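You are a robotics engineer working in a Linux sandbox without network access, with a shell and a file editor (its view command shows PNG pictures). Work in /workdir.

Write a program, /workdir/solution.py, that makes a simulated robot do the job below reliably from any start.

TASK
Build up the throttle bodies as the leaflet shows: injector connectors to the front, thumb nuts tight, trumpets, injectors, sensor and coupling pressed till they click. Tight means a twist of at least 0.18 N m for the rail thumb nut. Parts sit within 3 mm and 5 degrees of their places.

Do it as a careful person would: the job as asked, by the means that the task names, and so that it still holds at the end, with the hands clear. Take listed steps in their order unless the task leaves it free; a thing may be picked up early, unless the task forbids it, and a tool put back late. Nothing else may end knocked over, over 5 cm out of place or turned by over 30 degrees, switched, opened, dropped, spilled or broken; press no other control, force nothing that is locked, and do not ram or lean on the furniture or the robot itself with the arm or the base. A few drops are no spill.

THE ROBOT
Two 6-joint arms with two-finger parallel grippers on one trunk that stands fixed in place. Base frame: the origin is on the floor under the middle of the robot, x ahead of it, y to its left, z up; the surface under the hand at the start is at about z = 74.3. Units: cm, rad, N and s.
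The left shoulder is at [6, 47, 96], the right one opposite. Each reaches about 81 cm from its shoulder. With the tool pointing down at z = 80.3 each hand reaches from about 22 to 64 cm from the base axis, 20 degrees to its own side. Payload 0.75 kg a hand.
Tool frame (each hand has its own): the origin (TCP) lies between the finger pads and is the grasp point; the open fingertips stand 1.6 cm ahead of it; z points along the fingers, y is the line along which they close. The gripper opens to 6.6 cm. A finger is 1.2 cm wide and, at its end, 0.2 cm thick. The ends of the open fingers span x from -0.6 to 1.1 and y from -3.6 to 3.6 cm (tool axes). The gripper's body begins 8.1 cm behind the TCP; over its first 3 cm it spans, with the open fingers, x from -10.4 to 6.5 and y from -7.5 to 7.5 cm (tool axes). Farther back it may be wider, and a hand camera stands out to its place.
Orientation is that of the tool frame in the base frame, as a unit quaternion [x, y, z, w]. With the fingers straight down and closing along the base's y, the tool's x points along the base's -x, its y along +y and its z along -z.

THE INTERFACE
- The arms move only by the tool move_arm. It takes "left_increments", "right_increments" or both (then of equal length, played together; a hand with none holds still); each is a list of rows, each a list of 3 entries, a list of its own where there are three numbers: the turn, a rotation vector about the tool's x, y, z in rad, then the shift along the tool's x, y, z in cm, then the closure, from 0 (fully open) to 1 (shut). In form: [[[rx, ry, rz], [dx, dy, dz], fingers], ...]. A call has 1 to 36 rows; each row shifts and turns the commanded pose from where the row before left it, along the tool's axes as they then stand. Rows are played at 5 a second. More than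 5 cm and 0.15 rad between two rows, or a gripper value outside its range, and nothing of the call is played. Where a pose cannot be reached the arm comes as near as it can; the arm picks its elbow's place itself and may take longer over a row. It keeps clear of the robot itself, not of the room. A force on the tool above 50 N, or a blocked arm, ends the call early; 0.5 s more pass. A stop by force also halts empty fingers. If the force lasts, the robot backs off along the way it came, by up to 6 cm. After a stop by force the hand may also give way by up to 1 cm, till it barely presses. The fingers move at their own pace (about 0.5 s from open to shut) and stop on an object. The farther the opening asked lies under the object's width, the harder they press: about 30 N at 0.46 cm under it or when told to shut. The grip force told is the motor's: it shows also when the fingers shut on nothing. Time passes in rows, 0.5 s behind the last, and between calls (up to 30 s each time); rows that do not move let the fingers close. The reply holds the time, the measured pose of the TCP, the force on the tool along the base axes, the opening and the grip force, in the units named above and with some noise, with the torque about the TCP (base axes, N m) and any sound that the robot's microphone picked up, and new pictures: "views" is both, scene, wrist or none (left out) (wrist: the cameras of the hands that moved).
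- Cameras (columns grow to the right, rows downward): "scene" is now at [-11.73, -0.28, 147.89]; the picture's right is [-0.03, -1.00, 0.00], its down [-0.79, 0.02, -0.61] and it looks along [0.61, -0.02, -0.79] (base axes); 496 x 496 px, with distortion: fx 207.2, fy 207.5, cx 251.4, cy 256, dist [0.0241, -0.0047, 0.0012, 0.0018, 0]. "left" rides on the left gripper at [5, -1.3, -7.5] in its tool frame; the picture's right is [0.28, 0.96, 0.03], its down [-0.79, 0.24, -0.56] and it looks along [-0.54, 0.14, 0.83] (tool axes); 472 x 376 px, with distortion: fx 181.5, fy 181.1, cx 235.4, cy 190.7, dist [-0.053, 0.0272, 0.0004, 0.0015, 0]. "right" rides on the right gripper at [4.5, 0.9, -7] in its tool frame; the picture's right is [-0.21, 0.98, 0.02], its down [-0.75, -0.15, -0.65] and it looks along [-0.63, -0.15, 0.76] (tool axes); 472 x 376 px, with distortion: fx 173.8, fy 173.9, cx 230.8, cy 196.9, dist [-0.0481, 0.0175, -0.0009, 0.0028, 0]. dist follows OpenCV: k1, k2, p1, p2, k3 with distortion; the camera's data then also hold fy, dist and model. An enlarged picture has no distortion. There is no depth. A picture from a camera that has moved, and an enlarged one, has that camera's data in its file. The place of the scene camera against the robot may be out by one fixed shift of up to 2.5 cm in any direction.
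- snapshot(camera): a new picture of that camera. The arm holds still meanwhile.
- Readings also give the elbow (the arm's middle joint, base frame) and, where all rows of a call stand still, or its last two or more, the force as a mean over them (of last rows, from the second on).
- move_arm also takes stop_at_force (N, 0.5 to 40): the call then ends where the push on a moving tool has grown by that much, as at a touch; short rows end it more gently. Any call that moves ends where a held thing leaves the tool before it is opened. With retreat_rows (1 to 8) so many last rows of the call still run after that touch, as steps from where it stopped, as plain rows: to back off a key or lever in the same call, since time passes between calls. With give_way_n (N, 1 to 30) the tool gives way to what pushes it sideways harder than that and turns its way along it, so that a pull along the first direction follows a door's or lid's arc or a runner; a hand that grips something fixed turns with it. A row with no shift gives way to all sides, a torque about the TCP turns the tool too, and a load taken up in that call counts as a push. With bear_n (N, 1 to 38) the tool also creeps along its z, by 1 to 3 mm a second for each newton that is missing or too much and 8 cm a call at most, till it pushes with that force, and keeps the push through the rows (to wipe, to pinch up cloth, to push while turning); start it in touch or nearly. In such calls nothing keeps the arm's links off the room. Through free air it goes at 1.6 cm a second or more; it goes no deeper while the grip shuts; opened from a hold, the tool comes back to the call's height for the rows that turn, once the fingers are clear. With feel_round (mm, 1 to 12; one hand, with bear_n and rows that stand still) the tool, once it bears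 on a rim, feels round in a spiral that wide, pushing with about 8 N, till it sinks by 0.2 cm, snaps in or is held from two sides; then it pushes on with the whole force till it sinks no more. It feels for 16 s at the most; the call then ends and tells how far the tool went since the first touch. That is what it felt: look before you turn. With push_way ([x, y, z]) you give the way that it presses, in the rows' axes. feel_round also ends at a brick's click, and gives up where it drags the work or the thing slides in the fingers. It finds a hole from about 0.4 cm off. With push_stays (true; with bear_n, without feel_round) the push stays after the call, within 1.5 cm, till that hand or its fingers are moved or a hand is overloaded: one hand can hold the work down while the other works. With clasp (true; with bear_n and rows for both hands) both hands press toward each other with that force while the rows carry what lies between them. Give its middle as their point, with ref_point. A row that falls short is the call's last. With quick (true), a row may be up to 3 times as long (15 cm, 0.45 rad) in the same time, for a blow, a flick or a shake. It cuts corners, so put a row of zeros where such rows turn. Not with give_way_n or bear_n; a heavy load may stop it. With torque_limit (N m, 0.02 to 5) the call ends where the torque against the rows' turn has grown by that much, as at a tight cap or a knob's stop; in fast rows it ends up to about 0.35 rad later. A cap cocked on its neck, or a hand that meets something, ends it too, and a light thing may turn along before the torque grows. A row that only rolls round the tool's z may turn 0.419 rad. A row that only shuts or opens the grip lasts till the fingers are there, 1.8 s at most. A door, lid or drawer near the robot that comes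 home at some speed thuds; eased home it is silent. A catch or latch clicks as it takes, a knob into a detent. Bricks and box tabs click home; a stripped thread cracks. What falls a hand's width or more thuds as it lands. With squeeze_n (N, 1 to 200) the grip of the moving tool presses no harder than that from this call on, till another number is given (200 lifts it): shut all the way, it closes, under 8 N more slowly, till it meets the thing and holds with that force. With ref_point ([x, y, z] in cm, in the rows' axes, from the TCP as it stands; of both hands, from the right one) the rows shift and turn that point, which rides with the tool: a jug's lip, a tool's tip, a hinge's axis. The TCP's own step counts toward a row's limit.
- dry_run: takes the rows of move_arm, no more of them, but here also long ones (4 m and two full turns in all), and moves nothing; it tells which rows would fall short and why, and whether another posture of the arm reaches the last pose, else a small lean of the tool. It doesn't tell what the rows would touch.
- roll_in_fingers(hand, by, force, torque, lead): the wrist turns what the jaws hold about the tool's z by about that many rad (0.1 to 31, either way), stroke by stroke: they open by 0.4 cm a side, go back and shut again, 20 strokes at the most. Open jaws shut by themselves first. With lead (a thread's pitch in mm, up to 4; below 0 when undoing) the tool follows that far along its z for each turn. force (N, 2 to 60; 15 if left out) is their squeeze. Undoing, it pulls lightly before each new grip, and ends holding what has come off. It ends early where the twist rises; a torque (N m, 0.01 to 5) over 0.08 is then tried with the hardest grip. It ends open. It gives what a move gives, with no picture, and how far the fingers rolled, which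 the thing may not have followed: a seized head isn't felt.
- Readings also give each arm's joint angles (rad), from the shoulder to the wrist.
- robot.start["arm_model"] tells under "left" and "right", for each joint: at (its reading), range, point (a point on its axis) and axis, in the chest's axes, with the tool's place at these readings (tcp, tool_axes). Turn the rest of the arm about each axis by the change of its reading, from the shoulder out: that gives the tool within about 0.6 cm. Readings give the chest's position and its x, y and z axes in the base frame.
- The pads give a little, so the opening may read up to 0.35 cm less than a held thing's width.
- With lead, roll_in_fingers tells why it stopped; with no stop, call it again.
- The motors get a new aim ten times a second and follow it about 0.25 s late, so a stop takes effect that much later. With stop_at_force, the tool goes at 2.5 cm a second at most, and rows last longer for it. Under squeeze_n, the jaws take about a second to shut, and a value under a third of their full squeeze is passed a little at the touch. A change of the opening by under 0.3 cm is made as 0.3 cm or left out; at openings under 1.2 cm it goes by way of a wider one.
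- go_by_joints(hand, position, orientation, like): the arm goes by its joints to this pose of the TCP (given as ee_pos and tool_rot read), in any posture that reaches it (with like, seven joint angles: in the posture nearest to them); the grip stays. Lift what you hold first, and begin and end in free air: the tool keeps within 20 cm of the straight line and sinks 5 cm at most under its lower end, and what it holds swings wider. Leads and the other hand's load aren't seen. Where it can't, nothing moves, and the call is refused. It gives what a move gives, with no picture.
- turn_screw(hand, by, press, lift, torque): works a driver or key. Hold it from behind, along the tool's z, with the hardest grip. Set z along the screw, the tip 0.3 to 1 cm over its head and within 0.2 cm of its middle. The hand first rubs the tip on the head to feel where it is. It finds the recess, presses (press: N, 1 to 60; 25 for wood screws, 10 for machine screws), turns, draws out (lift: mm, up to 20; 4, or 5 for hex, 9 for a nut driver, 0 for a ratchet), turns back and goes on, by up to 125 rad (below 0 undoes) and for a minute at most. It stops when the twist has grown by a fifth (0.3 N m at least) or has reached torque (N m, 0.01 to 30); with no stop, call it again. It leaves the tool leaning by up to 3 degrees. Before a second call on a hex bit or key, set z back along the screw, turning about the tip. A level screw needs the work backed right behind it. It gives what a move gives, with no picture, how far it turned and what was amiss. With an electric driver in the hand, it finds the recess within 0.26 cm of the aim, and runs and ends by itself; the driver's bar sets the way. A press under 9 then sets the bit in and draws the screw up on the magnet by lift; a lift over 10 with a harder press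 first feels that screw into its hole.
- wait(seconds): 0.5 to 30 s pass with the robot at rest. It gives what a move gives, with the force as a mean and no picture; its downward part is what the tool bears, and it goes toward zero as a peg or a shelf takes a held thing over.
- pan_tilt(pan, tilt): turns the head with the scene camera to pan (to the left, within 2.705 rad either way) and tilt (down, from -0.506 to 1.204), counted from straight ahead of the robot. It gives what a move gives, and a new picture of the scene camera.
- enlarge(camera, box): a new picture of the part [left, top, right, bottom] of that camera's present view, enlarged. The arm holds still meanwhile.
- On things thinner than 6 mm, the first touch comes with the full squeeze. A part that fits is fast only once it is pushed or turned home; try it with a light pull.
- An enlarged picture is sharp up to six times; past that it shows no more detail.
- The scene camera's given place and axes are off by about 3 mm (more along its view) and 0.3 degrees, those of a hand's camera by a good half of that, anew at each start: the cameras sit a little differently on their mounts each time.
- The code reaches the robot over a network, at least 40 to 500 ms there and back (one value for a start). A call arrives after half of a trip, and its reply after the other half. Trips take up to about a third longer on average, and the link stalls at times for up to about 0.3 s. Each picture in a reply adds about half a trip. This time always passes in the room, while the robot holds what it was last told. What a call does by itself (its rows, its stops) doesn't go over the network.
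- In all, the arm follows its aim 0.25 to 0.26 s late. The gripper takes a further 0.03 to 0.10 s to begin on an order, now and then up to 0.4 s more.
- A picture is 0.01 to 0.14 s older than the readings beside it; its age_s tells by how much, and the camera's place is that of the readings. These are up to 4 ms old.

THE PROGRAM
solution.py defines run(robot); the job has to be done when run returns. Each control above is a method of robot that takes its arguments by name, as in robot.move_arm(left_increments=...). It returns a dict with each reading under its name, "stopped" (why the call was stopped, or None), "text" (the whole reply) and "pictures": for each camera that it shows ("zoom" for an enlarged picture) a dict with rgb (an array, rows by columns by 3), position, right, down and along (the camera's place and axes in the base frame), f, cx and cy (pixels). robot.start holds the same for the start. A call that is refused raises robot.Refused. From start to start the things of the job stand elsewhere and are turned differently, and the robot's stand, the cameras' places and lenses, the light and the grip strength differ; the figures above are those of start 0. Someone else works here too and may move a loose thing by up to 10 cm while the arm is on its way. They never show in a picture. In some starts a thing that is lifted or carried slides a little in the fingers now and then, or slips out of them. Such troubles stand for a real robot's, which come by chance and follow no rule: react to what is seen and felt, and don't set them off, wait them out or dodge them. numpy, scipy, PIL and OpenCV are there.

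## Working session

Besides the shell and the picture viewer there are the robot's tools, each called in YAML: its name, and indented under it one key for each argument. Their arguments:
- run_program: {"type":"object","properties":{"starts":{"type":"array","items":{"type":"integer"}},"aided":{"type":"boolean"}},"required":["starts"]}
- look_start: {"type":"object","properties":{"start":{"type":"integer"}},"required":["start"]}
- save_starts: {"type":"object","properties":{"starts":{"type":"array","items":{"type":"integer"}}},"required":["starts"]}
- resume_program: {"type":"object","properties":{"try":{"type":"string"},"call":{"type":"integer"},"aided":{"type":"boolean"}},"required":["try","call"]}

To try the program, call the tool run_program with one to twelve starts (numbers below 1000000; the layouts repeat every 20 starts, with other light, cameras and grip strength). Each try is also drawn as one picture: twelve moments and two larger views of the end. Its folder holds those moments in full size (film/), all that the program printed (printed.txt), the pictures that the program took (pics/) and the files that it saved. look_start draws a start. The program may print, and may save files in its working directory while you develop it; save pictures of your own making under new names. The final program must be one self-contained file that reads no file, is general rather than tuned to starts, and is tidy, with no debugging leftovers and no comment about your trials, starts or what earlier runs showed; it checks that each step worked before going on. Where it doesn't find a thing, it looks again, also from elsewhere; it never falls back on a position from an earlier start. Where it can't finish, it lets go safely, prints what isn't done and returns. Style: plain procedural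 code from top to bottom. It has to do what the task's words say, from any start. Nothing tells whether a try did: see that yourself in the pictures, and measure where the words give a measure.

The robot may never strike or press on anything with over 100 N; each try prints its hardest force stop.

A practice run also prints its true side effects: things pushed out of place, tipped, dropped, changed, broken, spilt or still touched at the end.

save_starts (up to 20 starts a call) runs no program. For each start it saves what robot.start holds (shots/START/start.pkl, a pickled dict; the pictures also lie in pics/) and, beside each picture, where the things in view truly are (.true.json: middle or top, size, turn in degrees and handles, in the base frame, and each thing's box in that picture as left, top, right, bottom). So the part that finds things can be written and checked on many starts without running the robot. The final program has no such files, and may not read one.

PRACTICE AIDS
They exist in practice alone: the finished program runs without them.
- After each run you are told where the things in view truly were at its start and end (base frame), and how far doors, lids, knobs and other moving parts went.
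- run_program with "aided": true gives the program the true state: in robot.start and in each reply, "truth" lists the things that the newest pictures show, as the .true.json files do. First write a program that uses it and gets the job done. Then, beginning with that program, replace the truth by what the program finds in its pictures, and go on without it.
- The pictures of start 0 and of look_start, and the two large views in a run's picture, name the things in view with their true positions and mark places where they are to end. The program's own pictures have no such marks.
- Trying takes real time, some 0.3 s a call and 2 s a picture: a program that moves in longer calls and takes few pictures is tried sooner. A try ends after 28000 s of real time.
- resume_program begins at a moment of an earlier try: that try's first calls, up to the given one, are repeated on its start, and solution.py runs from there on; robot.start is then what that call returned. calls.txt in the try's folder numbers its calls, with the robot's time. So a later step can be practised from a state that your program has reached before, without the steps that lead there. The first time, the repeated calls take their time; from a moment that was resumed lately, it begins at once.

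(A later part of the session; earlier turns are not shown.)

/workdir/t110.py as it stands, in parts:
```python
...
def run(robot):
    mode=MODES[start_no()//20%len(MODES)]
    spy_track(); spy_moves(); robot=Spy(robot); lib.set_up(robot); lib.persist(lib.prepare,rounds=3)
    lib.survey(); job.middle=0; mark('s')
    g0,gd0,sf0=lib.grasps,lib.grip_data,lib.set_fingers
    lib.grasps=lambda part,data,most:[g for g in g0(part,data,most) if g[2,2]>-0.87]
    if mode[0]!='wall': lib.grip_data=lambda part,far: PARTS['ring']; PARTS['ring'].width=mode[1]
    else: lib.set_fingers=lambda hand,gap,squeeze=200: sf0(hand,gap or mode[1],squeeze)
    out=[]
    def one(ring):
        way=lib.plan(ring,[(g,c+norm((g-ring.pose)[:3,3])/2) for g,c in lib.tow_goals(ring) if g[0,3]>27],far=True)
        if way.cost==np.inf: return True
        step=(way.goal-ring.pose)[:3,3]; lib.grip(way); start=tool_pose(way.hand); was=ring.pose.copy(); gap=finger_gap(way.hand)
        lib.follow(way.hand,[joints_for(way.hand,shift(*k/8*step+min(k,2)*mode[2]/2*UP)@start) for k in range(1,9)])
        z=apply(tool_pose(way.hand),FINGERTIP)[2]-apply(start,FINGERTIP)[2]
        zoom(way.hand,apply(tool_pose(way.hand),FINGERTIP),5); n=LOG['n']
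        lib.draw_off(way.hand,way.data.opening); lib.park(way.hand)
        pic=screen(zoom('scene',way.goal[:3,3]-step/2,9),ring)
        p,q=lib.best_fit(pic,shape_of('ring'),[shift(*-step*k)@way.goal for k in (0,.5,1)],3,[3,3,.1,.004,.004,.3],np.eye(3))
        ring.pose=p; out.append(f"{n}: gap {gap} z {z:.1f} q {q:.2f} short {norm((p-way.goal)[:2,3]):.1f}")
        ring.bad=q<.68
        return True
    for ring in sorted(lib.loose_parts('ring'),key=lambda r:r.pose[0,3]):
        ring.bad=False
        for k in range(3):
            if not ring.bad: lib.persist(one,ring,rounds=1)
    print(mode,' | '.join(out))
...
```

run_program:
  starts: [251,271,291,249,269,289,250,270,290,244,264,284]

```text
start 251: the program ran to its end; ended at 211 s after 127 calls; force stops 0; side effects: none; picture: runs/076_start251/film.png
truly, at the start (base frame, cm): trumpet seal ring middle [40.4, -21.1, 73.6]; trumpet seal ring middle [64.4, -48.4, 73.6]; trumpet seal ring middle [70.4, -25.7, 73.6]; fuel rail middle [38.5, 16.6, 74.8], turned -73.0 degrees; short intake trumpet middle [45.1, -54.7, 75.2], turned 51.0 degrees; green injector middle [58.9, 26.0, 76.4], turned -90.0 degrees; long intake trumpet middle [61.1, -29.0, 76.2], turned -48.0 degrees; green injector middle [58.8, 21.6, 76.4], turned -90.0 degrees; short intake trumpet middle [54.8, -43.0, 75.2], turned 100.0 degrees; green injector middle [58.8, 17.2, 76.4], turned -90.0 degrees; air pressure sensor middle [59.4, 30.5, 75.8], turned -90.0 degrees; fuel coupling middle [44.2, 15.3, 74.9], turned 95.0 degrees; rail thumb nut middle [53.9, 23.4, 74.0], turned 108.0 degrees; rail thumb nut middle [50.5, 29.2, 74.0], turned 52.0 degrees; throttle body bank middle [52.1, -6.3, 78.1], turned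 -91.0 degrees
truly, at the end (base frame, cm): trumpet seal ring middle [34.8, -25.4, 73.6]; trumpet seal ring middle [59.8, -55.1, 73.6]; trumpet seal ring middle [70.4, -25.7, 73.6]; fuel rail middle [38.5, 16.6, 74.8], turned -73.0 degrees; short intake trumpet middle [45.1, -54.7, 75.2], turned 51.0 degrees; green injector middle [58.9, 26.0, 76.4], turned -90.0 degrees; long intake trumpet middle [61.1, -29.0, 76.2], turned -48.0 degrees; green injector middle [58.8, 21.6, 76.4], turned -90.0 degrees; short intake trumpet middle [54.8, -43.0, 75.2], turned 100.0 degrees; green injector middle [58.8, 17.2, 76.4], turned -90.0 degrees; air pressure sensor middle [59.4, 30.5, 75.8], turned -90.0 degrees; fuel coupling middle [44.2, 15.3, 74.9], turned 95.0 degrees; rail thumb nut middle [53.9, 23.4, 74.0], turned 108.0 degrees; rail thumb nut middle [50.5, 29.2, 74.0], turned 52.0 degrees
('wall', 0.45, 0.6) 101: gap 0.48 z 0.6 q 0.55 short 1.6 | 122: gap 0.58 z 0.7 q 0.19 short 2.8

start 271: the program ran to its end; ended at 142 s after 93 calls; force stops 0; side effects: none; picture: runs/076_start271/film.png
truly, at the start (base frame, cm): trumpet seal ring middle [40.4, -21.1, 73.6]; trumpet seal ring middle [64.4, -48.3, 73.6]; trumpet seal ring middle [70.4, -25.7, 73.6]; fuel rail middle [38.4, 16.6, 74.8], turned -73.0 degrees; short intake trumpet middle [45.1, -54.6, 75.2], turned 51.0 degrees; green injector middle [58.9, 26.0, 76.4], turned -90.0 degrees; long intake trumpet middle [61.1, -28.9, 76.2], turned -48.0 degrees; green injector middle [58.8, 21.6, 76.4], turned -90.0 degrees; short intake trumpet middle [54.9, -42.9, 75.2], turned 100.0 degrees; green injector middle [58.8, 17.2, 76.4], turned -90.0 degrees; air pressure sensor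 middle [59.4, 30.5, 75.8], turned -90.0 degrees; fuel coupling middle [44.2, 15.3, 74.9], turned 95.0 degrees; rail thumb nut middle [53.9, 23.4, 74.0], turned 108.0 degrees; rail thumb nut middle [50.5, 29.2, 74.0], turned 52.0 degrees; throttle body bank middle [52.1, -6.3, 78.1], turned -91.0 degrees
truly, at the end (base frame, cm): trumpet seal ring middle [40.4, -21.1, 73.6]; trumpet seal ring middle [64.4, -48.3, 73.6]; trumpet seal ring middle [70.4, -25.7, 73.6]; fuel rail middle [38.4, 16.6, 74.8], turned -73.0 degrees; short intake trumpet middle [45.1, -54.6, 75.2], turned 51.0 degrees; green injector middle [58.9, 26.0, 76.4], turned -90.0 degrees; long intake trumpet middle [61.1, -28.9, 76.2], turned -48.0 degrees; green injector middle [58.8, 21.6, 76.4], turned -90.0 degrees; short intake trumpet middle [54.9, -42.9, 75.2], turned 100.0 degrees; green injector middle [58.8, 17.2, 76.4], turned -90.0 degrees; air pressure sensor middle [59.4, 30.5, 75.8], turned -90.0 degrees; fuel coupling middle [44.2, 15.3, 74.9], turned 95.0 degrees; rail thumb nut middle [53.9, 23.4, 74.0], turned 108.0 degrees; rail thumb nut middle [50.5, 29.2, 74.0], turned 52.0 degrees
('in', 3.8, 0.3)

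start 291: the program ran to its end; ended at 122 s after 91 calls; force stops 0; side effects: none; picture: runs/076_start291/film.png
truly, at the start (base frame, cm): trumpet seal ring middle [40.4, -21.1, 73.6]; trumpet seal ring middle [64.4, -48.4, 73.6]; trumpet seal ring middle [70.4, -25.7, 73.6]; fuel rail middle [38.5, 16.6, 74.8], turned -73.0 degrees; short intake trumpet middle [45.1, -54.7, 75.2], turned 51.0 degrees; green injector middle [58.9, 26.0, 76.4], turned -90.0 degrees; long intake trumpet middle [61.1, -29.0, 76.2], turned -48.0 degrees; green injector middle [58.8, 21.6, 76.4], turned -90.0 degrees; short intake trumpet middle [54.8, -43.0, 75.2], turned 100.0 degrees; green injector middle [58.8, 17.2, 76.4], turned -90.0 degrees; air pressure sensor middle [59.4, 30.5, 75.8], turned -90.0 degrees; fuel coupling middle [44.2, 15.3, 74.9], turned 95.0 degrees; rail thumb nut middle [53.9, 23.4, 74.0], turned 108.0 degrees; rail thumb nut middle [50.5, 29.2, 74.0], turned 52.0 degrees; throttle body bank middle [52.1, -6.3, 78.1], turned -91.0 degrees
truly, at the end (base frame, cm): trumpet seal ring middle [40.4, -21.1, 73.6]; trumpet seal ring middle [64.4, -48.4, 73.6]; trumpet seal ring middle [70.4, -25.7, 73.6]; fuel rail middle [38.5, 16.6, 74.8], turned -73.0 degrees; short intake trumpet middle [45.1, -54.7, 75.2], turned 51.0 degrees; green injector middle [58.9, 26.0, 76.4], turned -90.0 degrees; long intake trumpet middle [61.1, -29.0, 76.2], turned -48.0 degrees; green injector middle [58.8, 21.6, 76.4], turned -90.0 degrees; short intake trumpet middle [54.8, -43.0, 75.2], turned 100.0 degrees; green injector middle [58.8, 17.2, 76.4], turned -90.0 degrees; air pressure sensor middle [59.4, 30.5, 75.8], turned -90.0 degrees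; fuel coupling middle [44.2, 15.3, 74.9], turned 95.0 degrees; rail thumb nut middle [53.9, 23.4, 74.0], turned 108.0 degrees; rail thumb nut middle [50.5, 29.2, 74.0], turned 52.0 degrees
('in', 2.6, 0.0)

start 249: the program ran to its end; ended at 282 s after 175 calls; force stops 0; side effects: none; picture: runs/076_start249/film.png
truly, at the start (base frame, cm): trumpet seal ring middle [34.9, -39.7, 74.8]; trumpet seal ring middle [71.0, -38.0, 74.8]; trumpet seal ring middle [44.9, -17.4, 74.8]; fuel rail middle [54.2, 25.3, 75.9], turned -93.0 degrees; short intake trumpet middle [58.0, -52.8, 76.3], turned 37.0 degrees; green injector middle [66.3, 25.3, 77.5], turned -94.0 degrees; long intake trumpet middle [62.3, -27.2, 77.3], turned 105.0 degrees; green injector middle [65.9, 20.9, 77.5], turned -94.0 degrees; short intake trumpet middle [58.8, -36.4, 76.3], turned 71.0 degrees; green injector middle [65.6, 16.4, 77.5], turned -94.0 degrees; air pressure sensor middle [67.1, 29.8, 77.0], turned -94.0 degrees; fuel coupling middle [39.5, 9.6, 76.0], turned 82.0 degrees; rail thumb nut middle [43.1, 24.6, 75.2], turned 135.0 degrees; rail thumb nut middle [49.3, 15.8, 75.2], turned -11.0 degrees; throttle body bank middle [57.1, -6.3, 79.3], turned -46.0 degrees
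truly, at the end (base frame, cm): trumpet seal ring middle [33.8, -41.0, 74.8]; trumpet seal ring middle [58.9, -50.0, 74.8]; trumpet seal ring middle [38.0, -20.1, 74.8]; fuel rail middle [54.2, 25.3, 75.9], turned -93.0 degrees; short intake trumpet middle [58.0, -52.8, 76.3], turned 37.0 degrees; green injector middle [66.3, 25.3, 77.5], turned -94.0 degrees; long intake trumpet middle [62.3, -27.2, 77.3], turned 105.0 degrees; green injector middle [65.9, 20.9, 77.5], turned -94.0 degrees; short intake trumpet middle [58.8, -36.4, 76.3], turned 71.0 degrees; green injector middle [65.6, 16.4, 77.5], turned -94.0 degrees; air pressure sensor middle [67.1, 29.8, 77.0], turned -94.0 degrees; fuel coupling middle [39.5, 9.6, 76.0], turned 82.0 degrees; rail thumb nut middle [43.1, 24.6, 75.2], turned 135.0 degrees; rail thumb nut middle [49.3, 15.8, 75.2], turned -11.0 degrees
('wall', 0.45, 0.6) 103: gap 0.46 z 0.7 q 0.54 short 5.3 | 125: gap 0.44 z 0.6 q 0.70 short 6.3 | 147: gap 0.48 z 0.8 q 0.38 short 1.6 | 170: gap 0.44 z 0.5 q 0.00 short 4.9

start 269: the program ran to its end; ended at 130 s after 83 calls; force stops 0; side effects: none; picture: runs/076_start269/film.png
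truly, at the start (base frame, cm): trumpet seal ring middle [34.9, -39.7, 74.8]; trumpet seal ring middle [71.0, -38.0, 74.8]; trumpet seal ring middle [44.9, -17.4, 74.8]; fuel rail middle [54.2, 25.3, 75.9], turned -93.0 degrees; short intake trumpet middle [58.0, -52.8, 76.3], turned 37.0 degrees; green injector middle [66.3, 25.3, 77.5], turned -94.0 degrees; long intake trumpet middle [62.3, -27.2, 77.3], turned 105.0 degrees; green injector middle [65.9, 20.9, 77.5], turned -94.0 degrees; short intake trumpet middle [58.8, -36.4, 76.3], turned 71.0 degrees; green injector middle [65.6, 16.4, 77.5], turned -94.0 degrees; air pressure sensor middle [67.1, 29.8, 77.0], turned -94.0 degrees; fuel coupling middle [39.5, 9.6, 76.0], turned 82.0 degrees; rail thumb nut middle [43.1, 24.6, 75.2], turned 135.0 degrees; rail thumb nut middle [49.3, 15.8, 75.2], turned -11.0 degrees; throttle body bank middle [57.1, -6.3, 79.3], turned -46.0 degrees
truly, at the end (base frame, cm): trumpet seal ring middle [34.9, -39.7, 74.8]; trumpet seal ring middle [71.0, -38.0, 74.8]; trumpet seal ring middle [44.9, -17.4, 74.8]; fuel rail middle [54.2, 25.3, 75.9], turned -93.0 degrees; short intake trumpet middle [58.0, -52.8, 76.3], turned 37.0 degrees; green injector middle [66.3, 25.3, 77.5], turned -94.0 degrees; long intake trumpet middle [62.3, -27.2, 77.3], turned 105.0 degrees; green injector middle [65.9, 20.9, 77.5], turned -94.0 degrees; short intake trumpet middle [58.8, -36.4, 76.3], turned 71.0 degrees; green injector middle [65.6, 16.4, 77.5], turned -94.0 degrees; air pressure sensor middle [67.1, 29.8, 77.0], turned -94.0 degrees; fuel coupling middle [39.5, 9.6, 76.0], turned 82.0 degrees; rail thumb nut middle [43.1, 24.6, 75.2], turned 135.0 degrees; rail thumb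 nut middle [49.3, 15.8, 75.2], turned -11.0 degrees
('in', 3.8, 0.3)

start 289: the program ran to its end; ended at 127 s after 86 calls; force stops 0; side effects: none; picture: runs/076_start289/film.png
truly, at the start (base frame, cm): trumpet seal ring middle [34.9, -39.7, 74.8]; trumpet seal ring middle [71.0, -38.0, 74.8]; trumpet seal ring middle [44.9, -17.4, 74.8]; fuel rail middle [54.2, 25.3, 75.9], turned -93.0 degrees; short intake trumpet middle [58.0, -52.8, 76.3], turned 37.0 degrees; green injector middle [66.3, 25.3, 77.5], turned -94.0 degrees; long intake trumpet middle [62.3, -27.2, 77.3], turned 105.0 degrees; green injector middle [65.9, 20.9, 77.5], turned -94.0 degrees; short intake trumpet middle [58.8, -36.4, 76.3], turned 71.0 degrees; green injector middle [65.6, 16.4, 77.5], turned -94.0 degrees; air pressure sensor middle [67.1, 29.8, 77.0], turned -94.0 degrees; fuel coupling middle [39.5, 9.6, 76.0], turned 82.0 degrees; rail thumb nut middle [43.1, 24.6, 75.2], turned 135.0 degrees; rail thumb nut middle [49.3, 15.8, 75.2], turned -11.0 degrees; throttle body bank middle [57.1, -6.3, 79.3], turned -46.0 degrees
truly, at the end (base frame, cm): trumpet seal ring middle [34.9, -39.7, 74.8]; trumpet seal ring middle [71.0, -38.0, 74.8]; trumpet seal ring middle [44.9, -17.4, 74.8]; fuel rail middle [54.2, 25.3, 75.9], turned -93.0 degrees; short intake trumpet middle [58.0, -52.8, 76.3], turned 37.0 degrees; green injector middle [66.3, 25.3, 77.5], turned -94.0 degrees; long intake trumpet middle [62.3, -27.2, 77.3], turned 105.0 degrees; green injector middle [65.9, 20.9, 77.5], turned -94.0 degrees; short intake trumpet middle [58.8, -36.4, 76.3], turned 71.0 degrees; green injector middle [65.6, 16.4, 77.5], turned -94.0 degrees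; air pressure sensor middle [67.1, 29.8, 77.0], turned -94.0 degrees; fuel coupling middle [39.5, 9.6, 76.0], turned 82.0 degrees; rail thumb nut middle [43.1, 24.6, 75.2], turned 135.0 degrees; rail thumb nut middle [49.3, 15.8, 75.2], turned -11.0 degrees
('in', 2.6, 0.0)

start 250: the program ran to its end; ended at 404 s after 238 calls; force stops 0; side effects: none; picture: runs/076_start250/film.png
truly, at the start (base frame, cm): trumpet seal ring middle [37.3, -5.9, 74.3]; trumpet seal ring middle [32.3, -37.3, 74.3]; trumpet seal ring middle [66.9, -13.6, 74.3]; fuel rail middle [54.2, 27.6, 75.5], turned -113.0 degrees; short intake trumpet middle [49.1, -44.4, 75.9], turned -97.0 degrees; green injector middle [60.0, 28.8, 77.1], turned -95.0 degrees; long intake trumpet middle [61.5, -36.6, 76.9], turned 85.0 degrees; green injector middle [59.6, 24.3, 77.1], turned -95.0 degrees; short intake trumpet middle [49.9, -28.2, 75.9], turned 40.0 degrees; green injector middle [59.2, 19.7, 77.1], turned -95.0 degrees; air pressure sensor middle [60.9, 33.3, 76.6], turned -95.0 degrees; fuel coupling middle [36.7, 14.5, 75.6], turned 47.0 degrees; rail thumb nut middle [46.8, 25.3, 74.7], turned 107.0 degrees; rail thumb nut middle [46.7, 35.9, 74.7], turned 106.0 degrees; throttle body bank middle [52.1, -2.5, 78.9], turned -82.0 degrees
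truly, at the end (base frame, cm): trumpet seal ring middle [30.8, -15.8, 74.3]; trumpet seal ring middle [30.9, -42.0, 74.3]; trumpet seal ring middle [55.7, -24.5, 74.3]; fuel rail middle [54.2, 27.6, 75.5], turned -113.0 degrees; short intake trumpet middle [49.1, -44.4, 75.9], turned -97.0 degrees; green injector middle [60.0, 28.8, 77.1], turned -95.0 degrees; long intake trumpet middle [61.5, -36.6, 76.9], turned 85.0 degrees; green injector middle [59.6, 24.3, 77.1], turned -95.0 degrees; short intake trumpet middle [49.9, -28.2, 75.9], turned 40.0 degrees; green injector middle [59.2, 19.7, 77.1], turned -95.0 degrees; air pressure sensor middle [60.9, 33.3, 76.6], turned -95.0 degrees; fuel coupling middle [36.7, 14.5, 75.6], turned 47.0 degrees; rail thumb nut middle [46.8, 25.3, 74.7], turned 107.0 degrees; rail thumb nut middle [46.7, 35.9, 74.7], turned 106.0 degrees
('wall', 0.45, 0.6) 104: gap 0.37 z 0.6 q 0.96 short 2.0 | 127: gap 0.4 z 0.3 q 0.96 short 0.3 | 148: gap 0.4 z 0.8 q 0.96 short 6.6 | 168: gap 0.46 z 0.6 q 0.96 short 2.3 | 189: gap 0.38 z 0.8 q 0.96 short 1.8 | 211: gap 0.55 z 0.7 q 0.95 short 0.4 | 232: gap 0.55 z 0.6 q 0.96 short 1.0

start 270: the program ran to its end; ended at 145 s after 88 calls; force stops 0; side effects: none; picture: runs/076_start270/film.png
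truly, at the start (base frame, cm): trumpet seal ring middle [37.3, -5.9, 74.3]; trumpet seal ring middle [32.3, -37.3, 74.3]; trumpet seal ring middle [66.9, -13.6, 74.3]; fuel rail middle [54.2, 27.6, 75.5], turned -113.0 degrees; short intake trumpet middle [49.1, -44.4, 75.9], turned -97.0 degrees; green injector middle [60.0, 28.8, 77.1], turned -95.0 degrees; long intake trumpet middle [61.5, -36.6, 76.9], turned 85.0 degrees; green injector middle [59.6, 24.3, 77.1], turned -95.0 degrees; short intake trumpet middle [49.9, -28.2, 75.9], turned 40.0 degrees; green injector middle [59.2, 19.7, 77.1], turned -95.0 degrees; air pressure sensor middle [60.9, 33.3, 76.6], turned -95.0 degrees; fuel coupling middle [36.7, 14.5, 75.6], turned 47.0 degrees; rail thumb nut middle [46.8, 25.3, 74.7], turned 107.0 degrees; rail thumb nut middle [46.7, 35.9, 74.7], turned 106.0 degrees; throttle body bank middle [52.1, -2.5, 78.9], turned -82.0 degrees
truly, at the end (base frame, cm): trumpet seal ring middle [37.3, -5.9, 74.3]; trumpet seal ring middle [32.3, -37.3, 74.3]; trumpet seal ring middle [66.9, -13.6, 74.3]; fuel rail middle [54.2, 27.6, 75.5], turned -113.0 degrees; short intake trumpet middle [49.1, -44.4, 75.9], turned -97.0 degrees; green injector middle [60.0, 28.8, 77.1], turned -95.0 degrees; long intake trumpet middle [61.5, -36.6, 76.9], turned 85.0 degrees; green injector middle [59.6, 24.3, 77.1], turned -95.0 degrees; short intake trumpet middle [49.9, -28.2, 75.9], turned 40.0 degrees; green injector middle [59.2, 19.7, 77.1], turned -95.0 degrees; air pressure sensor middle [60.9, 33.3, 76.6], turned -95.0 degrees; fuel coupling middle [36.7, 14.5, 75.6], turned 47.0 degrees; rail thumb nut middle [46.8, 25.3, 74.7], turned 107.0 degrees; rail thumb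 nut middle [46.7, 35.9, 74.7], turned 106.0 degrees
('in', 3.8, 0.3)

start 290: the program ran to its end; ended at 120 s after 85 calls; force stops 0; side effects: none; picture: runs/076_start290/film.png
truly, at the start (base frame, cm): trumpet seal ring middle [37.3, -5.9, 74.3]; trumpet seal ring middle [32.3, -37.3, 74.3]; trumpet seal ring middle [66.9, -13.6, 74.3]; fuel rail middle [54.2, 27.6, 75.5], turned -113.0 degrees; short intake trumpet middle [49.1, -44.4, 75.9], turned -97.0 degrees; green injector middle [60.0, 28.8, 77.1], turned -95.0 degrees; long intake trumpet middle [61.5, -36.6, 76.9], turned 85.0 degrees; green injector middle [59.6, 24.3, 77.1], turned -95.0 degrees; short intake trumpet middle [49.9, -28.2, 75.9], turned 40.0 degrees; green injector middle [59.2, 19.7, 77.1], turned -95.0 degrees; air pressure sensor middle [60.9, 33.3, 76.6], turned -95.0 degrees; fuel coupling middle [36.7, 14.5, 75.6], turned 47.0 degrees; rail thumb nut middle [46.8, 25.3, 74.7], turned 107.0 degrees; rail thumb nut middle [46.7, 35.9, 74.7], turned 106.0 degrees; throttle body bank middle [52.1, -2.5, 78.9], turned -82.0 degrees
truly, at the end (base frame, cm): trumpet seal ring middle [37.3, -5.9, 74.3]; trumpet seal ring middle [32.3, -37.3, 74.3]; trumpet seal ring middle [66.9, -13.6, 74.3]; fuel rail middle [54.2, 27.6, 75.5], turned -113.0 degrees; short intake trumpet middle [49.1, -44.4, 75.9], turned -97.0 degrees; green injector middle [60.0, 28.8, 77.1], turned -95.0 degrees; long intake trumpet middle [61.5, -36.6, 76.9], turned 85.0 degrees; green injector middle [59.6, 24.3, 77.1], turned -95.0 degrees; short intake trumpet middle [49.9, -28.2, 75.9], turned 40.0 degrees; green injector middle [59.2, 19.7, 77.1], turned -95.0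 degrees; air pressure sensor middle [60.9, 33.3, 76.6], turned -95.0 degrees; fuel coupling middle [36.7, 14.5, 75.6], turned 47.0 degrees; rail thumb nut middle [46.8, 25.3, 74.7], turned 107.0 degrees; rail thumb nut middle [46.7, 35.9, 74.7], turned 106.0 degrees
('in', 2.6, 0.0)

start 244: the program ran to its end; ended at 331 s after 205 calls; force stops 0; side effects: none; picture: runs/076_start244/film.png
truly, at the start (base frame, cm): trumpet seal ring middle [34.6, -5.9, 74.5]; trumpet seal ring middle [63.0, -24.9, 74.5]; trumpet seal ring middle [52.6, -43.3, 74.5]; fuel rail middle [68.9, 21.7, 75.7], turned 76.0 degrees; short intake trumpet middle [52.2, -28.6, 76.1], turned 15.0 degrees; green injector middle [57.0, 27.7, 77.3], turned -89.0 degrees; long intake trumpet middle [67.1, -32.7, 77.1], turned 94.0 degrees; green injector middle [57.1, 23.1, 77.3], turned -89.0 degrees; short intake trumpet middle [54.4, -35.1, 76.1], turned 75.0 degrees; green injector middle [57.2, 18.5, 77.3], turned -89.0 degrees; air pressure sensor middle [57.4, 32.3, 76.8], turned -89.0 degrees; fuel coupling middle [35.7, 6.0, 75.8], turned 136.0 degrees; rail thumb nut middle [35.0, 22.7, 74.9], turned 83.0 degrees; rail thumb nut middle [35.3, 28.4, 74.9], turned 99.0 degrees; throttle body bank middle [51.2, -6.0, 79.1], turned -44.0 degrees
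truly, at the end (base frame, cm): trumpet seal ring middle [30.0, -21.5, 74.5]; trumpet seal ring middle [63.0, -24.9, 74.5]; trumpet seal ring middle [41.0, -42.9, 74.5]; fuel rail middle [68.9, 21.7, 75.7], turned 76.0 degrees; short intake trumpet middle [52.2, -28.6, 76.1], turned 15.0 degrees; green injector middle [57.0, 27.7, 77.3], turned -89.0 degrees; long intake trumpet middle [67.1, -32.7, 77.1], turned 94.0 degrees; green injector middle [57.1, 23.1, 77.3], turned -89.0 degrees; short intake trumpet middle [54.4, -35.1, 76.1], turned 75.0 degrees; green injector middle [57.2, 18.5, 77.3], turned -89.0 degrees; air pressure sensor middle [57.4, 32.3, 76.8], turned -89.0 degrees; fuel coupling middle [35.7, 6.0, 75.8], turned 136.0 degrees; rail thumb nut middle [35.0, 22.7, 74.9], turned 83.0 degrees; rail thumb nut middle [35.3, 28.4, 74.9], turned 99.0 degrees
('wall', 0.45, 0.6) 97: gap 0.4 z 0.4 q 0.95 short 1.6 | 117: gap 0.5 z 0.5 q 0.96 short 2.0 | 137: gap 0.46 z 0.5 q 0.97 short 0.8 | 157: gap 0.52 z 0.6 q 0.97 short 5.8 | 178: gap 0.46 z 0.6 q 0.96 short 2.9 | 199: gap 0.42 z 0.6 q 0.97 short 0.8

start 264: the program ran to its end; ended at 112 s after 83 calls; force stops 0; side effects: none; picture: runs/076_start264/film.png
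truly, at the start (base frame, cm): trumpet seal ring middle [34.6, -5.9, 74.5]; trumpet seal ring middle [63.0, -24.9, 74.5]; trumpet seal ring middle [52.6, -43.3, 74.5]; fuel rail middle [68.9, 21.7, 75.7], turned 76.0 degrees; short intake trumpet middle [52.1, -28.6, 76.1], turned 15.0 degrees; green injector middle [57.0, 27.7, 77.3], turned -89.0 degrees; long intake trumpet middle [67.1, -32.7, 77.1], turned 94.0 degrees; green injector middle [57.1, 23.1, 77.3], turned -89.0 degrees; short intake trumpet middle [54.3, -35.1, 76.1], turned 75.0 degrees; green injector middle [57.2, 18.5, 77.3], turned -89.0 degrees; air pressure sensor middle [57.4, 32.3, 76.8], turned -89.0 degrees; fuel coupling middle [35.7, 6.0, 75.8], turned 136.0 degrees; rail thumb nut middle [35.0, 22.7, 74.9], turned 83.0 degrees; rail thumb nut middle [35.3, 28.3, 74.9], turned 99.0 degrees; throttle body bank middle [51.2, -6.0, 79.1], turned -44.0 degrees
truly, at the end (base frame, cm): trumpet seal ring middle [34.6, -5.9, 74.5]; trumpet seal ring middle [63.0, -24.9, 74.5]; trumpet seal ring middle [52.6, -43.3, 74.5]; fuel rail middle [68.9, 21.7, 75.7], turned 76.0 degrees; short intake trumpet middle [52.1, -28.6, 76.1], turned 15.0 degrees; green injector middle [57.0, 27.7, 77.3], turned -89.0 degrees; long intake trumpet middle [67.1, -32.7, 77.1], turned 94.0 degrees; short intake trumpet middle [54.3, -35.1, 76.1], turned 75.0 degrees; air pressure sensor middle [57.4, 32.3, 76.8], turned -89.0 degrees; fuel coupling middle [35.7, 6.0, 75.8], turned 136.0 degrees; rail thumb nut middle [35.0, 22.7, 74.9], turned 83.0 degrees; rail thumb nut middle [35.3, 28.3, 74.9], turned 99.0 degrees
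('in', 3.8, 0.3)

start 284: the program ran to its end; ended at 119 s after 91 calls; force stops 0; side effects: none; picture: runs/076_start284/film.png
truly, at the start (base frame, cm): trumpet seal ring middle [34.6, -5.9, 74.5]; trumpet seal ring middle [63.0, -24.9, 74.5]; trumpet seal ring middle [52.6, -43.3, 74.5]; fuel rail middle [68.9, 21.7, 75.7], turned 76.0 degrees; short intake trumpet middle [52.2, -28.6, 76.1], turned 15.0 degrees; green injector middle [57.0, 27.7, 77.3], turned -89.0 degrees; long intake trumpet middle [67.1, -32.7, 77.1], turned 94.0 degrees; green injector middle [57.1, 23.1, 77.3], turned -89.0 degrees; short intake trumpet middle [54.4, -35.1, 76.1], turned 75.0 degrees; green injector middle [57.2, 18.5, 77.3], turned -89.0 degrees; air pressure sensor middle [57.4, 32.3, 76.8], turned -89.0 degrees; fuel coupling middle [35.7, 6.0, 75.8], turned 136.0 degrees; rail thumb nut middle [35.0, 22.7, 74.9], turned 83.0 degrees; rail thumb nut middle [35.3, 28.4, 74.9], turned 99.0 degrees; throttle body bank middle [51.2, -6.0, 79.1], turned -44.0 degrees
truly, at the end (base frame, cm): trumpet seal ring middle [34.6, -5.9, 74.5]; trumpet seal ring middle [63.0, -24.9, 74.5]; trumpet seal ring middle [52.6, -43.3, 74.5]; fuel rail middle [68.9, 21.7, 75.7], turned 76.0 degrees; short intake trumpet middle [52.2, -28.6, 76.1], turned 15.0 degrees; green injector middle [57.0, 27.7, 77.3], turned -89.0 degrees; long intake trumpet middle [67.1, -32.7, 77.1], turned 94.0 degrees; green injector middle [57.1, 23.1, 77.3], turned -89.0 degrees; short intake trumpet middle [54.4, -35.1, 76.1], turned 75.0 degrees; green injector middle [57.2, 18.5, 77.3], turned -89.0 degrees; air pressure sensor middle [57.4, 32.3, 76.8], turned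 -89.0 degrees; fuel coupling middle [35.7, 6.0, 75.8], turned 136.0 degrees; rail thumb nut middle [35.0, 22.7, 74.9], turned 83.0 degrees; rail thumb nut middle [35.3, 28.4, 74.9], turned 99.0 degrees
('in', 2.6, 0.0)
```

```bash
cd /workdir && sed -i "s/g0(part,data,most) if/g0(part,data,56) if/; s/^MODES=.*/MODES=[('in',3.7,0.3),('in',2.8,0.0)]/" t110.py && cp t110.py solution.py
```

```text
(no output)
```

run_program:
  starts: [251,271,249,269,248,268,250,270]

```text
start 251: the program ran to its end; ended at 214 s after 123 calls; force stops 0; side effects: none; picture: runs/077_start251/film.png
truly, at the start (base frame, cm): trumpet seal ring middle [40.4, -21.1, 73.6]; trumpet seal ring middle [64.4, -48.4, 73.6]; trumpet seal ring middle [70.4, -25.7, 73.6]; fuel rail middle [38.5, 16.6, 74.8], turned -73.0 degrees; short intake trumpet middle [45.1, -54.7, 75.2], turned 51.0 degrees; green injector middle [58.9, 26.0, 76.4], turned -90.0 degrees; long intake trumpet middle [61.1, -29.0, 76.2], turned -48.0 degrees; green injector middle [58.8, 21.6, 76.4], turned -90.0 degrees; short intake trumpet middle [54.8, -43.0, 75.2], turned 100.0 degrees; green injector middle [58.8, 17.2, 76.4], turned -90.0 degrees; air pressure sensor middle [59.4, 30.5, 75.8], turned -90.0 degrees; fuel coupling middle [44.2, 15.3, 74.9], turned 95.0 degrees; rail thumb nut middle [53.9, 23.4, 74.0], turned 108.0 degrees; rail thumb nut middle [50.5, 29.2, 74.0], turned 52.0 degrees; throttle body bank middle [52.1, -6.3, 78.1], turned -91.0 degrees
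truly, at the end (base frame, cm): trumpet seal ring middle [35.4, -27.0, 73.6]; trumpet seal ring middle [57.6, -50.2, 73.6]; trumpet seal ring middle [70.4, -25.7, 73.6]; fuel rail middle [38.5, 16.6, 74.8], turned -73.0 degrees; short intake trumpet middle [45.1, -54.7, 75.2], turned 51.0 degrees; green injector middle [58.9, 26.0, 76.4], turned -90.0 degrees; long intake trumpet middle [61.1, -29.0, 76.2], turned -48.0 degrees; green injector middle [58.8, 21.6, 76.4], turned -90.0 degrees; short intake trumpet middle [54.8, -43.0, 75.2], turned 100.0 degrees; green injector middle [58.8, 17.2, 76.4], turned -90.0 degrees; air pressure sensor middle [59.4, 30.5, 75.8], turned -90.0 degrees; fuel coupling middle [44.2, 15.3, 74.9], turned 95.0 degrees; rail thumb nut middle [53.9, 23.4, 74.0], turned 108.0 degrees; rail thumb nut middle [50.5, 29.2, 74.0], turned 52.0 degrees
('in', 3.7, 0.3) 97: gap 3.42 z 0.3 q 0.50 short 2.0 | 118: gap 3.47 z 0.3 q 0.47 short 1.1

start 271: the program ran to its end; ended at 261 s after 150 calls; force stops 0; side effects: none; picture: runs/077_start271/film.png
truly, at the start (base frame, cm): trumpet seal ring middle [40.4, -21.1, 73.6]; trumpet seal ring middle [64.4, -48.3, 73.6]; trumpet seal ring middle [70.4, -25.7, 73.6]; fuel rail middle [38.4, 16.6, 74.8], turned -73.0 degrees; short intake trumpet middle [45.1, -54.6, 75.2], turned 51.0 degrees; green injector middle [58.9, 26.0, 76.4], turned -90.0 degrees; long intake trumpet middle [61.1, -28.9, 76.2], turned -48.0 degrees; green injector middle [58.8, 21.6, 76.4], turned -90.0 degrees; short intake trumpet middle [54.9, -42.9, 75.2], turned 100.0 degrees; green injector middle [58.8, 17.2, 76.4], turned -90.0 degrees; air pressure sensor middle [59.4, 30.5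, 75.8], turned -90.0 degrees; fuel coupling middle [44.2, 15.3, 74.9], turned 95.0 degrees; rail thumb nut middle [53.9, 23.4, 74.0], turned 108.0 degrees; rail thumb nut middle [50.5, 29.2, 74.0], turned 52.0 degrees; throttle body bank middle [52.1, -6.3, 78.1], turned -91.0 degrees
truly, at the end (base frame, cm): trumpet seal ring middle [34.8, -24.6, 73.6]; trumpet seal ring middle [52.7, -54.7, 73.6]; trumpet seal ring middle [70.4, -25.7, 73.6]; fuel rail middle [38.4, 16.6, 74.8], turned -73.0 degrees; short intake trumpet middle [45.1, -54.6, 75.2], turned 51.0 degrees; green injector middle [58.9, 26.0, 76.4], turned -90.0 degrees; long intake trumpet middle [61.1, -28.9, 76.2], turned -48.0 degrees; green injector middle [58.8, 21.6, 76.4], turned -90.0 degrees; short intake trumpet middle [54.9, -42.9, 75.2], turned 100.0 degrees; green injector middle [58.8, 17.2, 76.4], turned -90.0 degrees; air pressure sensor middle [59.4, 30.5, 75.8], turned -90.0 degrees; fuel coupling middle [44.2, 15.3, 74.9], turned 95.0 degrees; rail thumb nut middle [53.9, 23.4, 74.0], turned 108.0 degrees; rail thumb nut middle [50.5, 29.2, 74.0], turned 52.0 degrees
('in', 2.8, 0.0) 111: gap 2.54 z 0.0 q 0.43 short 0.5 | 129: gap 2.57 z 0.1 q 0.73 short 0.1 | 144: gap 2.57 z 0.1 q 0.47 short 1.0

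start 249: the program ran to its end; ended at 198 s after 130 calls; force stops 0; side effects: none; picture: runs/077_start249/film.png
truly, at the start (base frame, cm): trumpet seal ring middle [34.9, -39.7, 74.8]; trumpet seal ring middle [71.0, -38.0, 74.8]; trumpet seal ring middle [44.9, -17.4, 74.8]; fuel rail middle [54.2, 25.3, 75.9], turned -93.0 degrees; short intake trumpet middle [58.0, -52.8, 76.3], turned 37.0 degrees; green injector middle [66.3, 25.3, 77.5], turned -94.0 degrees; long intake trumpet middle [62.3, -27.2, 77.3], turned 105.0 degrees; green injector middle [65.9, 20.9, 77.5], turned -94.0 degrees; short intake trumpet middle [58.8, -36.4, 76.3], turned 71.0 degrees; green injector middle [65.6, 16.4, 77.5], turned -94.0 degrees; air pressure sensor middle [67.1, 29.8, 77.0], turned -94.0 degrees; fuel coupling middle [39.5, 9.6, 76.0], turned 82.0 degrees; rail thumb nut middle [43.1, 24.6, 75.2], turned 135.0 degrees; rail thumb nut middle [49.3, 15.8, 75.2], turned -11.0 degrees; throttle body bank middle [57.1, -6.3, 79.3], turned -46.0 degrees
truly, at the end (base frame, cm): trumpet seal ring middle [30.5, -44.0, 74.8]; trumpet seal ring middle [71.0, -38.0, 74.8]; trumpet seal ring middle [37.8, -20.6, 74.8]; fuel rail middle [54.2, 25.3, 75.9], turned -93.0 degrees; short intake trumpet middle [58.0, -52.8, 76.3], turned 37.0 degrees; green injector middle [66.3, 25.3, 77.5], turned -94.0 degrees; long intake trumpet middle [62.3, -27.2, 77.3], turned 105.0 degrees; green injector middle [65.9, 20.9, 77.5], turned -94.0 degrees; short intake trumpet middle [58.8, -36.4, 76.3], turned 71.0 degrees; green injector middle [65.6, 16.4, 77.5], turned -94.0 degrees; air pressure sensor middle [67.1, 29.8, 77.0], turned -94.0 degrees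; fuel coupling middle [39.5, 9.6, 76.0], turned 82.0 degrees; rail thumb nut middle [43.1, 24.6, 75.2], turned 135.0 degrees; rail thumb nut middle [49.3, 15.8, 75.2], turned -11.0 degrees
('in', 3.7, 0.3) 102: gap 3.38 z 0.3 q 0.38 short 1.4 | 124: gap 3.46 z 0.2 q 0.29 short 1.3

start 269: the program ran to its end; ended at 339 s after 176 calls; force stops 0; side effects: none; picture: runs/077_start269/film.png
truly, at the start (base frame, cm): trumpet seal ring middle [34.9, -39.7, 74.8]; trumpet seal ring middle [71.0, -38.0, 74.8]; trumpet seal ring middle [44.9, -17.4, 74.8]; fuel rail middle [54.2, 25.3, 75.9], turned -93.0 degrees; short intake trumpet middle [58.0, -52.8, 76.3], turned 37.0 degrees; green injector middle [66.3, 25.3, 77.5], turned -94.0 degrees; long intake trumpet middle [62.3, -27.2, 77.3], turned 105.0 degrees; green injector middle [65.9, 20.9, 77.5], turned -94.0 degrees; short intake trumpet middle [58.8, -36.4, 76.3], turned 71.0 degrees; green injector middle [65.6, 16.4, 77.5], turned -94.0 degrees; air pressure sensor middle [67.1, 29.8, 77.0], turned -94.0 degrees; fuel coupling middle [39.5, 9.6, 76.0], turned 82.0 degrees; rail thumb nut middle [43.1, 24.6, 75.2], turned 135.0 degrees; rail thumb nut middle [49.3, 15.8, 75.2], turned -11.0 degrees; throttle body bank middle [57.1, -6.3, 79.3], turned -46.0 degrees
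truly, at the end (base frame, cm): trumpet seal ring middle [29.0, -40.5, 74.8]; trumpet seal ring middle [64.6, -41.9, 74.8]; trumpet seal ring middle [28.8, -28.5, 74.8]; fuel rail middle [54.2, 25.3, 75.9], turned -93.0 degrees; short intake trumpet middle [58.0, -52.8, 76.3], turned 37.0 degrees; green injector middle [66.3, 25.3, 77.5], turned -94.0 degrees; long intake trumpet middle [62.3, -27.2, 77.3], turned 105.0 degrees; green injector middle [65.9, 20.9, 77.5], turned -94.0 degrees; short intake trumpet middle [58.8, -36.4, 76.3], turned 71.0 degrees; green injector middle [65.6, 16.4, 77.5], turned -94.0 degrees; air pressure sensor middle [67.1, 29.8, 77.0], turned -94.0 degrees; fuel coupling middle [39.5, 9.6, 76.0], turned 82.0 degrees; rail thumb nut middle [43.1, 24.6, 75.2], turned 135.0 degrees; rail thumb nut middle [49.3, 15.8, 75.2], turned -11.0 degrees
('in', 2.8, 0.0) 97: gap 2.55 z 0.1 q 0.61 short 1.4 | 117: gap 2.58 z 0.1 q 0.78 short 0.5 | 135: gap 2.53 z 0.1 q 0.80 short 0.6 | 152: gap 2.6 z 0.1 q 0.56 short 0.4 | 171: gap 2.66 z -0.1 q 0.35 short 0.9

start 248: the program ran to its end; ended at 270 s after 153 calls; force stops 0; side effects: none; picture: runs/077_start248/film.png
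truly, at the start (base frame, cm): trumpet seal ring middle [38.9, -9.5, 74.8]; trumpet seal ring middle [33.7, -30.6, 74.8]; trumpet seal ring middle [61.7, -29.8, 74.8]; fuel rail middle [40.9, 38.7, 75.9], turned -22.0 degrees; short intake trumpet middle [50.1, -29.8, 76.3], turned -89.0 degrees; green injector middle [57.4, 26.9, 77.5], turned -89.0 degrees; long intake trumpet middle [41.1, -55.7, 77.3], turned 96.0 degrees; green injector middle [57.4, 22.4, 77.5], turned -89.0 degrees; short intake trumpet middle [50.8, -38.3, 76.3], turned -79.0 degrees; green injector middle [57.5, 17.9, 77.5], turned -89.0 degrees; air pressure sensor middle [57.8, 31.4, 76.9], turned -89.0 degrees; fuel coupling middle [44.0, 12.9, 76.0], turned 108.0 degrees; rail thumb nut middle [31.0, 11.4, 75.1], turned -174.0 degrees; rail thumb nut middle [42.3, 22.1, 75.1], turned 135.0 degrees; throttle body bank middle [50.8, -6.2, 79.3], turned -93.0 degrees
truly, at the end (base frame, cm): trumpet seal ring middle [33.3, -13.7, 74.8]; trumpet seal ring middle [28.4, -33.7, 74.8]; trumpet seal ring middle [57.9, -40.0, 74.8]; fuel rail middle [40.9, 38.7, 75.9], turned -22.0 degrees; short intake trumpet middle [50.1, -29.8, 76.3], turned -89.0 degrees; green injector middle [57.4, 26.9, 77.5], turned -89.0 degrees; long intake trumpet middle [41.1, -55.7, 77.3], turned 96.0 degrees; green injector middle [57.4, 22.4, 77.5], turned -89.0 degrees; short intake trumpet middle [50.8, -38.3, 76.3], turned -79.0 degrees; green injector middle [57.5, 17.9, 77.5], turned -89.0 degrees; air pressure sensor middle [57.8, 31.4, 76.9], turned -89.0 degrees; fuel coupling middle [44.0, 12.9, 76.0], turned 108.0 degrees; rail thumb nut middle [31.0, 11.4, 75.1], turned -174.0 degrees; rail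 thumb nut middle [42.3, 22.1, 75.1], turned 135.0 degrees
('in', 3.7, 0.3) 106: gap 3.48 z 0.4 q 0.55 short 0.9 | 128: gap 3.46 z 0.3 q 0.36 short 1.0 | 147: gap 3.38 z 0.6 q 0.25 short 2.8

start 268: the program ran to its end; ended at 254 s after 157 calls; force stops 0; side effects: none; picture: runs/077_start268/film.png
truly, at the start (base frame, cm): trumpet seal ring middle [38.9, -9.5, 74.8]; trumpet seal ring middle [33.7, -30.6, 74.8]; trumpet seal ring middle [61.7, -29.8, 74.8]; fuel rail middle [40.9, 38.7, 75.9], turned -22.0 degrees; short intake trumpet middle [50.1, -29.8, 76.3], turned -89.0 degrees; green injector middle [57.4, 26.9, 77.5], turned -89.0 degrees; long intake trumpet middle [41.1, -55.7, 77.3], turned 96.0 degrees; green injector middle [57.4, 22.4, 77.5], turned -89.0 degrees; short intake trumpet middle [50.8, -38.3, 76.3], turned -79.0 degrees; green injector middle [57.5, 17.9, 77.5], turned -89.0 degrees; air pressure sensor middle [57.8, 31.4, 76.9], turned -89.0 degrees; fuel coupling middle [44.0, 12.9, 76.0], turned 108.0 degrees; rail thumb nut middle [31.0, 11.4, 75.1], turned -174.0 degrees; rail thumb nut middle [42.3, 22.1, 75.1], turned 135.0 degrees; throttle body bank middle [50.8, -6.2, 79.3], turned -93.0 degrees
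truly, at the end (base frame, cm): trumpet seal ring middle [33.8, -13.5, 74.8]; trumpet seal ring middle [28.8, -33.8, 74.8]; trumpet seal ring middle [59.9, -36.1, 74.8]; fuel rail middle [40.9, 38.7, 75.9], turned -22.0 degrees; short intake trumpet middle [50.1, -29.8, 76.3], turned -89.0 degrees; green injector middle [57.4, 26.9, 77.5], turned -89.0 degrees; long intake trumpet middle [41.1, -55.7, 77.3], turned 96.0 degrees; green injector middle [57.4, 22.4, 77.5], turned -89.0 degrees; short intake trumpet middle [50.8, -38.3, 76.3], turned -79.0 degrees; green injector middle [57.5, 17.9, 77.5], turned -89.0 degrees; air pressure sensor middle [57.8, 31.4, 76.9], turned -89.0 degrees; fuel coupling middle [44.0, 12.9, 76.0], turned 108.0 degrees; rail thumb nut middle [31.0, 11.4, 75.1], turned -174.0 degrees; rail thumb nut middle [42.3, 22.1, 75.1], turned 135.0 degrees
('in', 2.8, 0.0) 109: gap 2.57 z 0.1 q 0.49 short 1.3 | 131: gap 2.6 z 0.1 q 0.66 short 0.6 | 151: gap 2.57 z 0.0 q 0.58 short 0.4

start 250: the program ran to its end; ended at 320 s after 188 calls; force stops 0; side effects: none; picture: runs/077_start250/film.png
truly, at the start (base frame, cm): trumpet seal ring middle [37.3, -5.9, 74.3]; trumpet seal ring middle [32.3, -37.3, 74.3]; trumpet seal ring middle [66.9, -13.6, 74.3]; fuel rail middle [54.2, 27.6, 75.5], turned -113.0 degrees; short intake trumpet middle [49.1, -44.4, 75.9], turned -97.0 degrees; green injector middle [60.0, 28.8, 77.1], turned -95.0 degrees; long intake trumpet middle [61.5, -36.6, 76.9], turned 85.0 degrees; green injector middle [59.6, 24.3, 77.1], turned -95.0 degrees; short intake trumpet middle [49.9, -28.2, 75.9], turned 40.0 degrees; green injector middle [59.2, 19.7, 77.1], turned -95.0 degrees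; air pressure sensor middle [60.9, 33.3, 76.6], turned -95.0 degrees; fuel coupling middle [36.7, 14.5, 75.6], turned 47.0 degrees; rail thumb nut middle [46.8, 25.3, 74.7], turned 107.0 degrees; rail thumb nut middle [46.7, 35.9, 74.7], turned 106.0 degrees; throttle body bank middle [52.1, -2.5, 78.9], turned -82.0 degrees
truly, at the end (base frame, cm): trumpet seal ring middle [30.4, -24.0, 74.3]; trumpet seal ring middle [28.9, -43.3, 74.3]; trumpet seal ring middle [62.3, -24.8, 74.3]; fuel rail middle [54.2, 27.6, 75.5], turned -113.0 degrees; short intake trumpet middle [49.1, -44.4, 75.9], turned -97.0 degrees; green injector middle [60.0, 28.8, 77.1], turned -95.0 degrees; long intake trumpet middle [61.5, -36.6, 76.9], turned 85.0 degrees; green injector middle [59.6, 24.3, 77.1], turned -95.0 degrees; short intake trumpet middle [49.9, -28.2, 75.9], turned 40.0 degrees; green injector middle [59.2, 19.7, 77.1], turned -95.0 degrees; air pressure sensor middle [60.9, 33.3, 76.6], turned -95.0 degrees; fuel coupling middle [36.7, 14.5, 75.6], turned 47.0 degrees; rail thumb nut middle [46.8, 25.3, 74.7], turned 107.0 degrees; rail thumb nut middle [46.7, 35.9, 74.7], turned 106.0 degrees
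('in', 3.7, 0.3) 103: gap 3.55 z 0.3 q 0.94 short 0.4 | 124: gap 3.46 z 0.2 q 0.91 short 0.6 | 144: gap 3.47 z 0.5 q 0.96 short 0.4 | 164: gap 3.48 z 0.3 q 0.92 short 0.4 | 183: gap 3.46 z 0.6 q 0.07 short 2.1

start 270: the program ran to its end; ended at 374 s after 190 calls; force stops 0; side effects: none; picture: runs/077_start270/film.png
truly, at the start (base frame, cm): trumpet seal ring middle [37.3, -5.9, 74.3]; trumpet seal ring middle [32.3, -37.3, 74.3]; trumpet seal ring middle [66.9, -13.6, 74.3]; fuel rail middle [54.2, 27.6, 75.5], turned -113.0 degrees; short intake trumpet middle [49.1, -44.4, 75.9], turned -97.0 degrees; green injector middle [60.0, 28.8, 77.1], turned -95.0 degrees; long intake trumpet middle [61.5, -36.6, 76.9], turned 85.0 degrees; green injector middle [59.6, 24.3, 77.1], turned -95.0 degrees; short intake trumpet middle [49.9, -28.2, 75.9], turned 40.0 degrees; green injector middle [59.2, 19.7, 77.1], turned -95.0 degrees; air pressure sensor middle [60.9, 33.3, 76.6], turned -95.0 degrees; fuel coupling middle [36.7, 14.5, 75.6], turned 47.0 degrees; rail thumb nut middle [46.8, 25.3, 74.7], turned 107.0 degrees; rail thumb nut middle [46.7, 35.9, 74.7], turned 106.0 degrees; throttle body bank middle [52.1, -2.5, 78.9], turned -82.0 degrees
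truly, at the end (base frame, cm): trumpet seal ring middle [29.4, -23.6, 74.3]; trumpet seal ring middle [29.1, -43.1, 74.3]; trumpet seal ring middle [62.7, -20.0, 74.3]; fuel rail middle [54.2, 27.6, 75.5], turned -113.0 degrees; short intake trumpet middle [49.1, -44.4, 75.9], turned -97.0 degrees; green injector middle [60.0, 28.8, 77.1], turned -95.0 degrees; long intake trumpet middle [61.5, -36.6, 76.9], turned 85.0 degrees; green injector middle [59.6, 24.3, 77.1], turned -95.0 degrees; short intake trumpet middle [49.9, -28.2, 75.9], turned 40.0 degrees; green injector middle [59.2, 19.7, 77.1], turned -95.0 degrees; air pressure sensor middle [60.9, 33.3, 76.6], turned -95.0 degrees; fuel coupling middle [36.7, 14.5, 75.6], turned 47.0 degrees; rail thumb nut middle [46.8, 25.3, 74.7], turned 107.0 degrees; rail thumb nut middle [46.7, 35.9, 74.7], turned 106.0 degrees
('in', 2.8, 0.0) 101: gap 2.62 z 0.1 q 0.94 short 0.5 | 124: gap 2.69 z 0.1 q 0.93 short 0.3 | 145: gap 2.72 z 0.0 q 0.97 short 0.6 | 164: gap 2.62 z 0.1 q 0.92 short 0.5 | 185: gap 2.63 z 0.2 q 0.94 short 0.6
```

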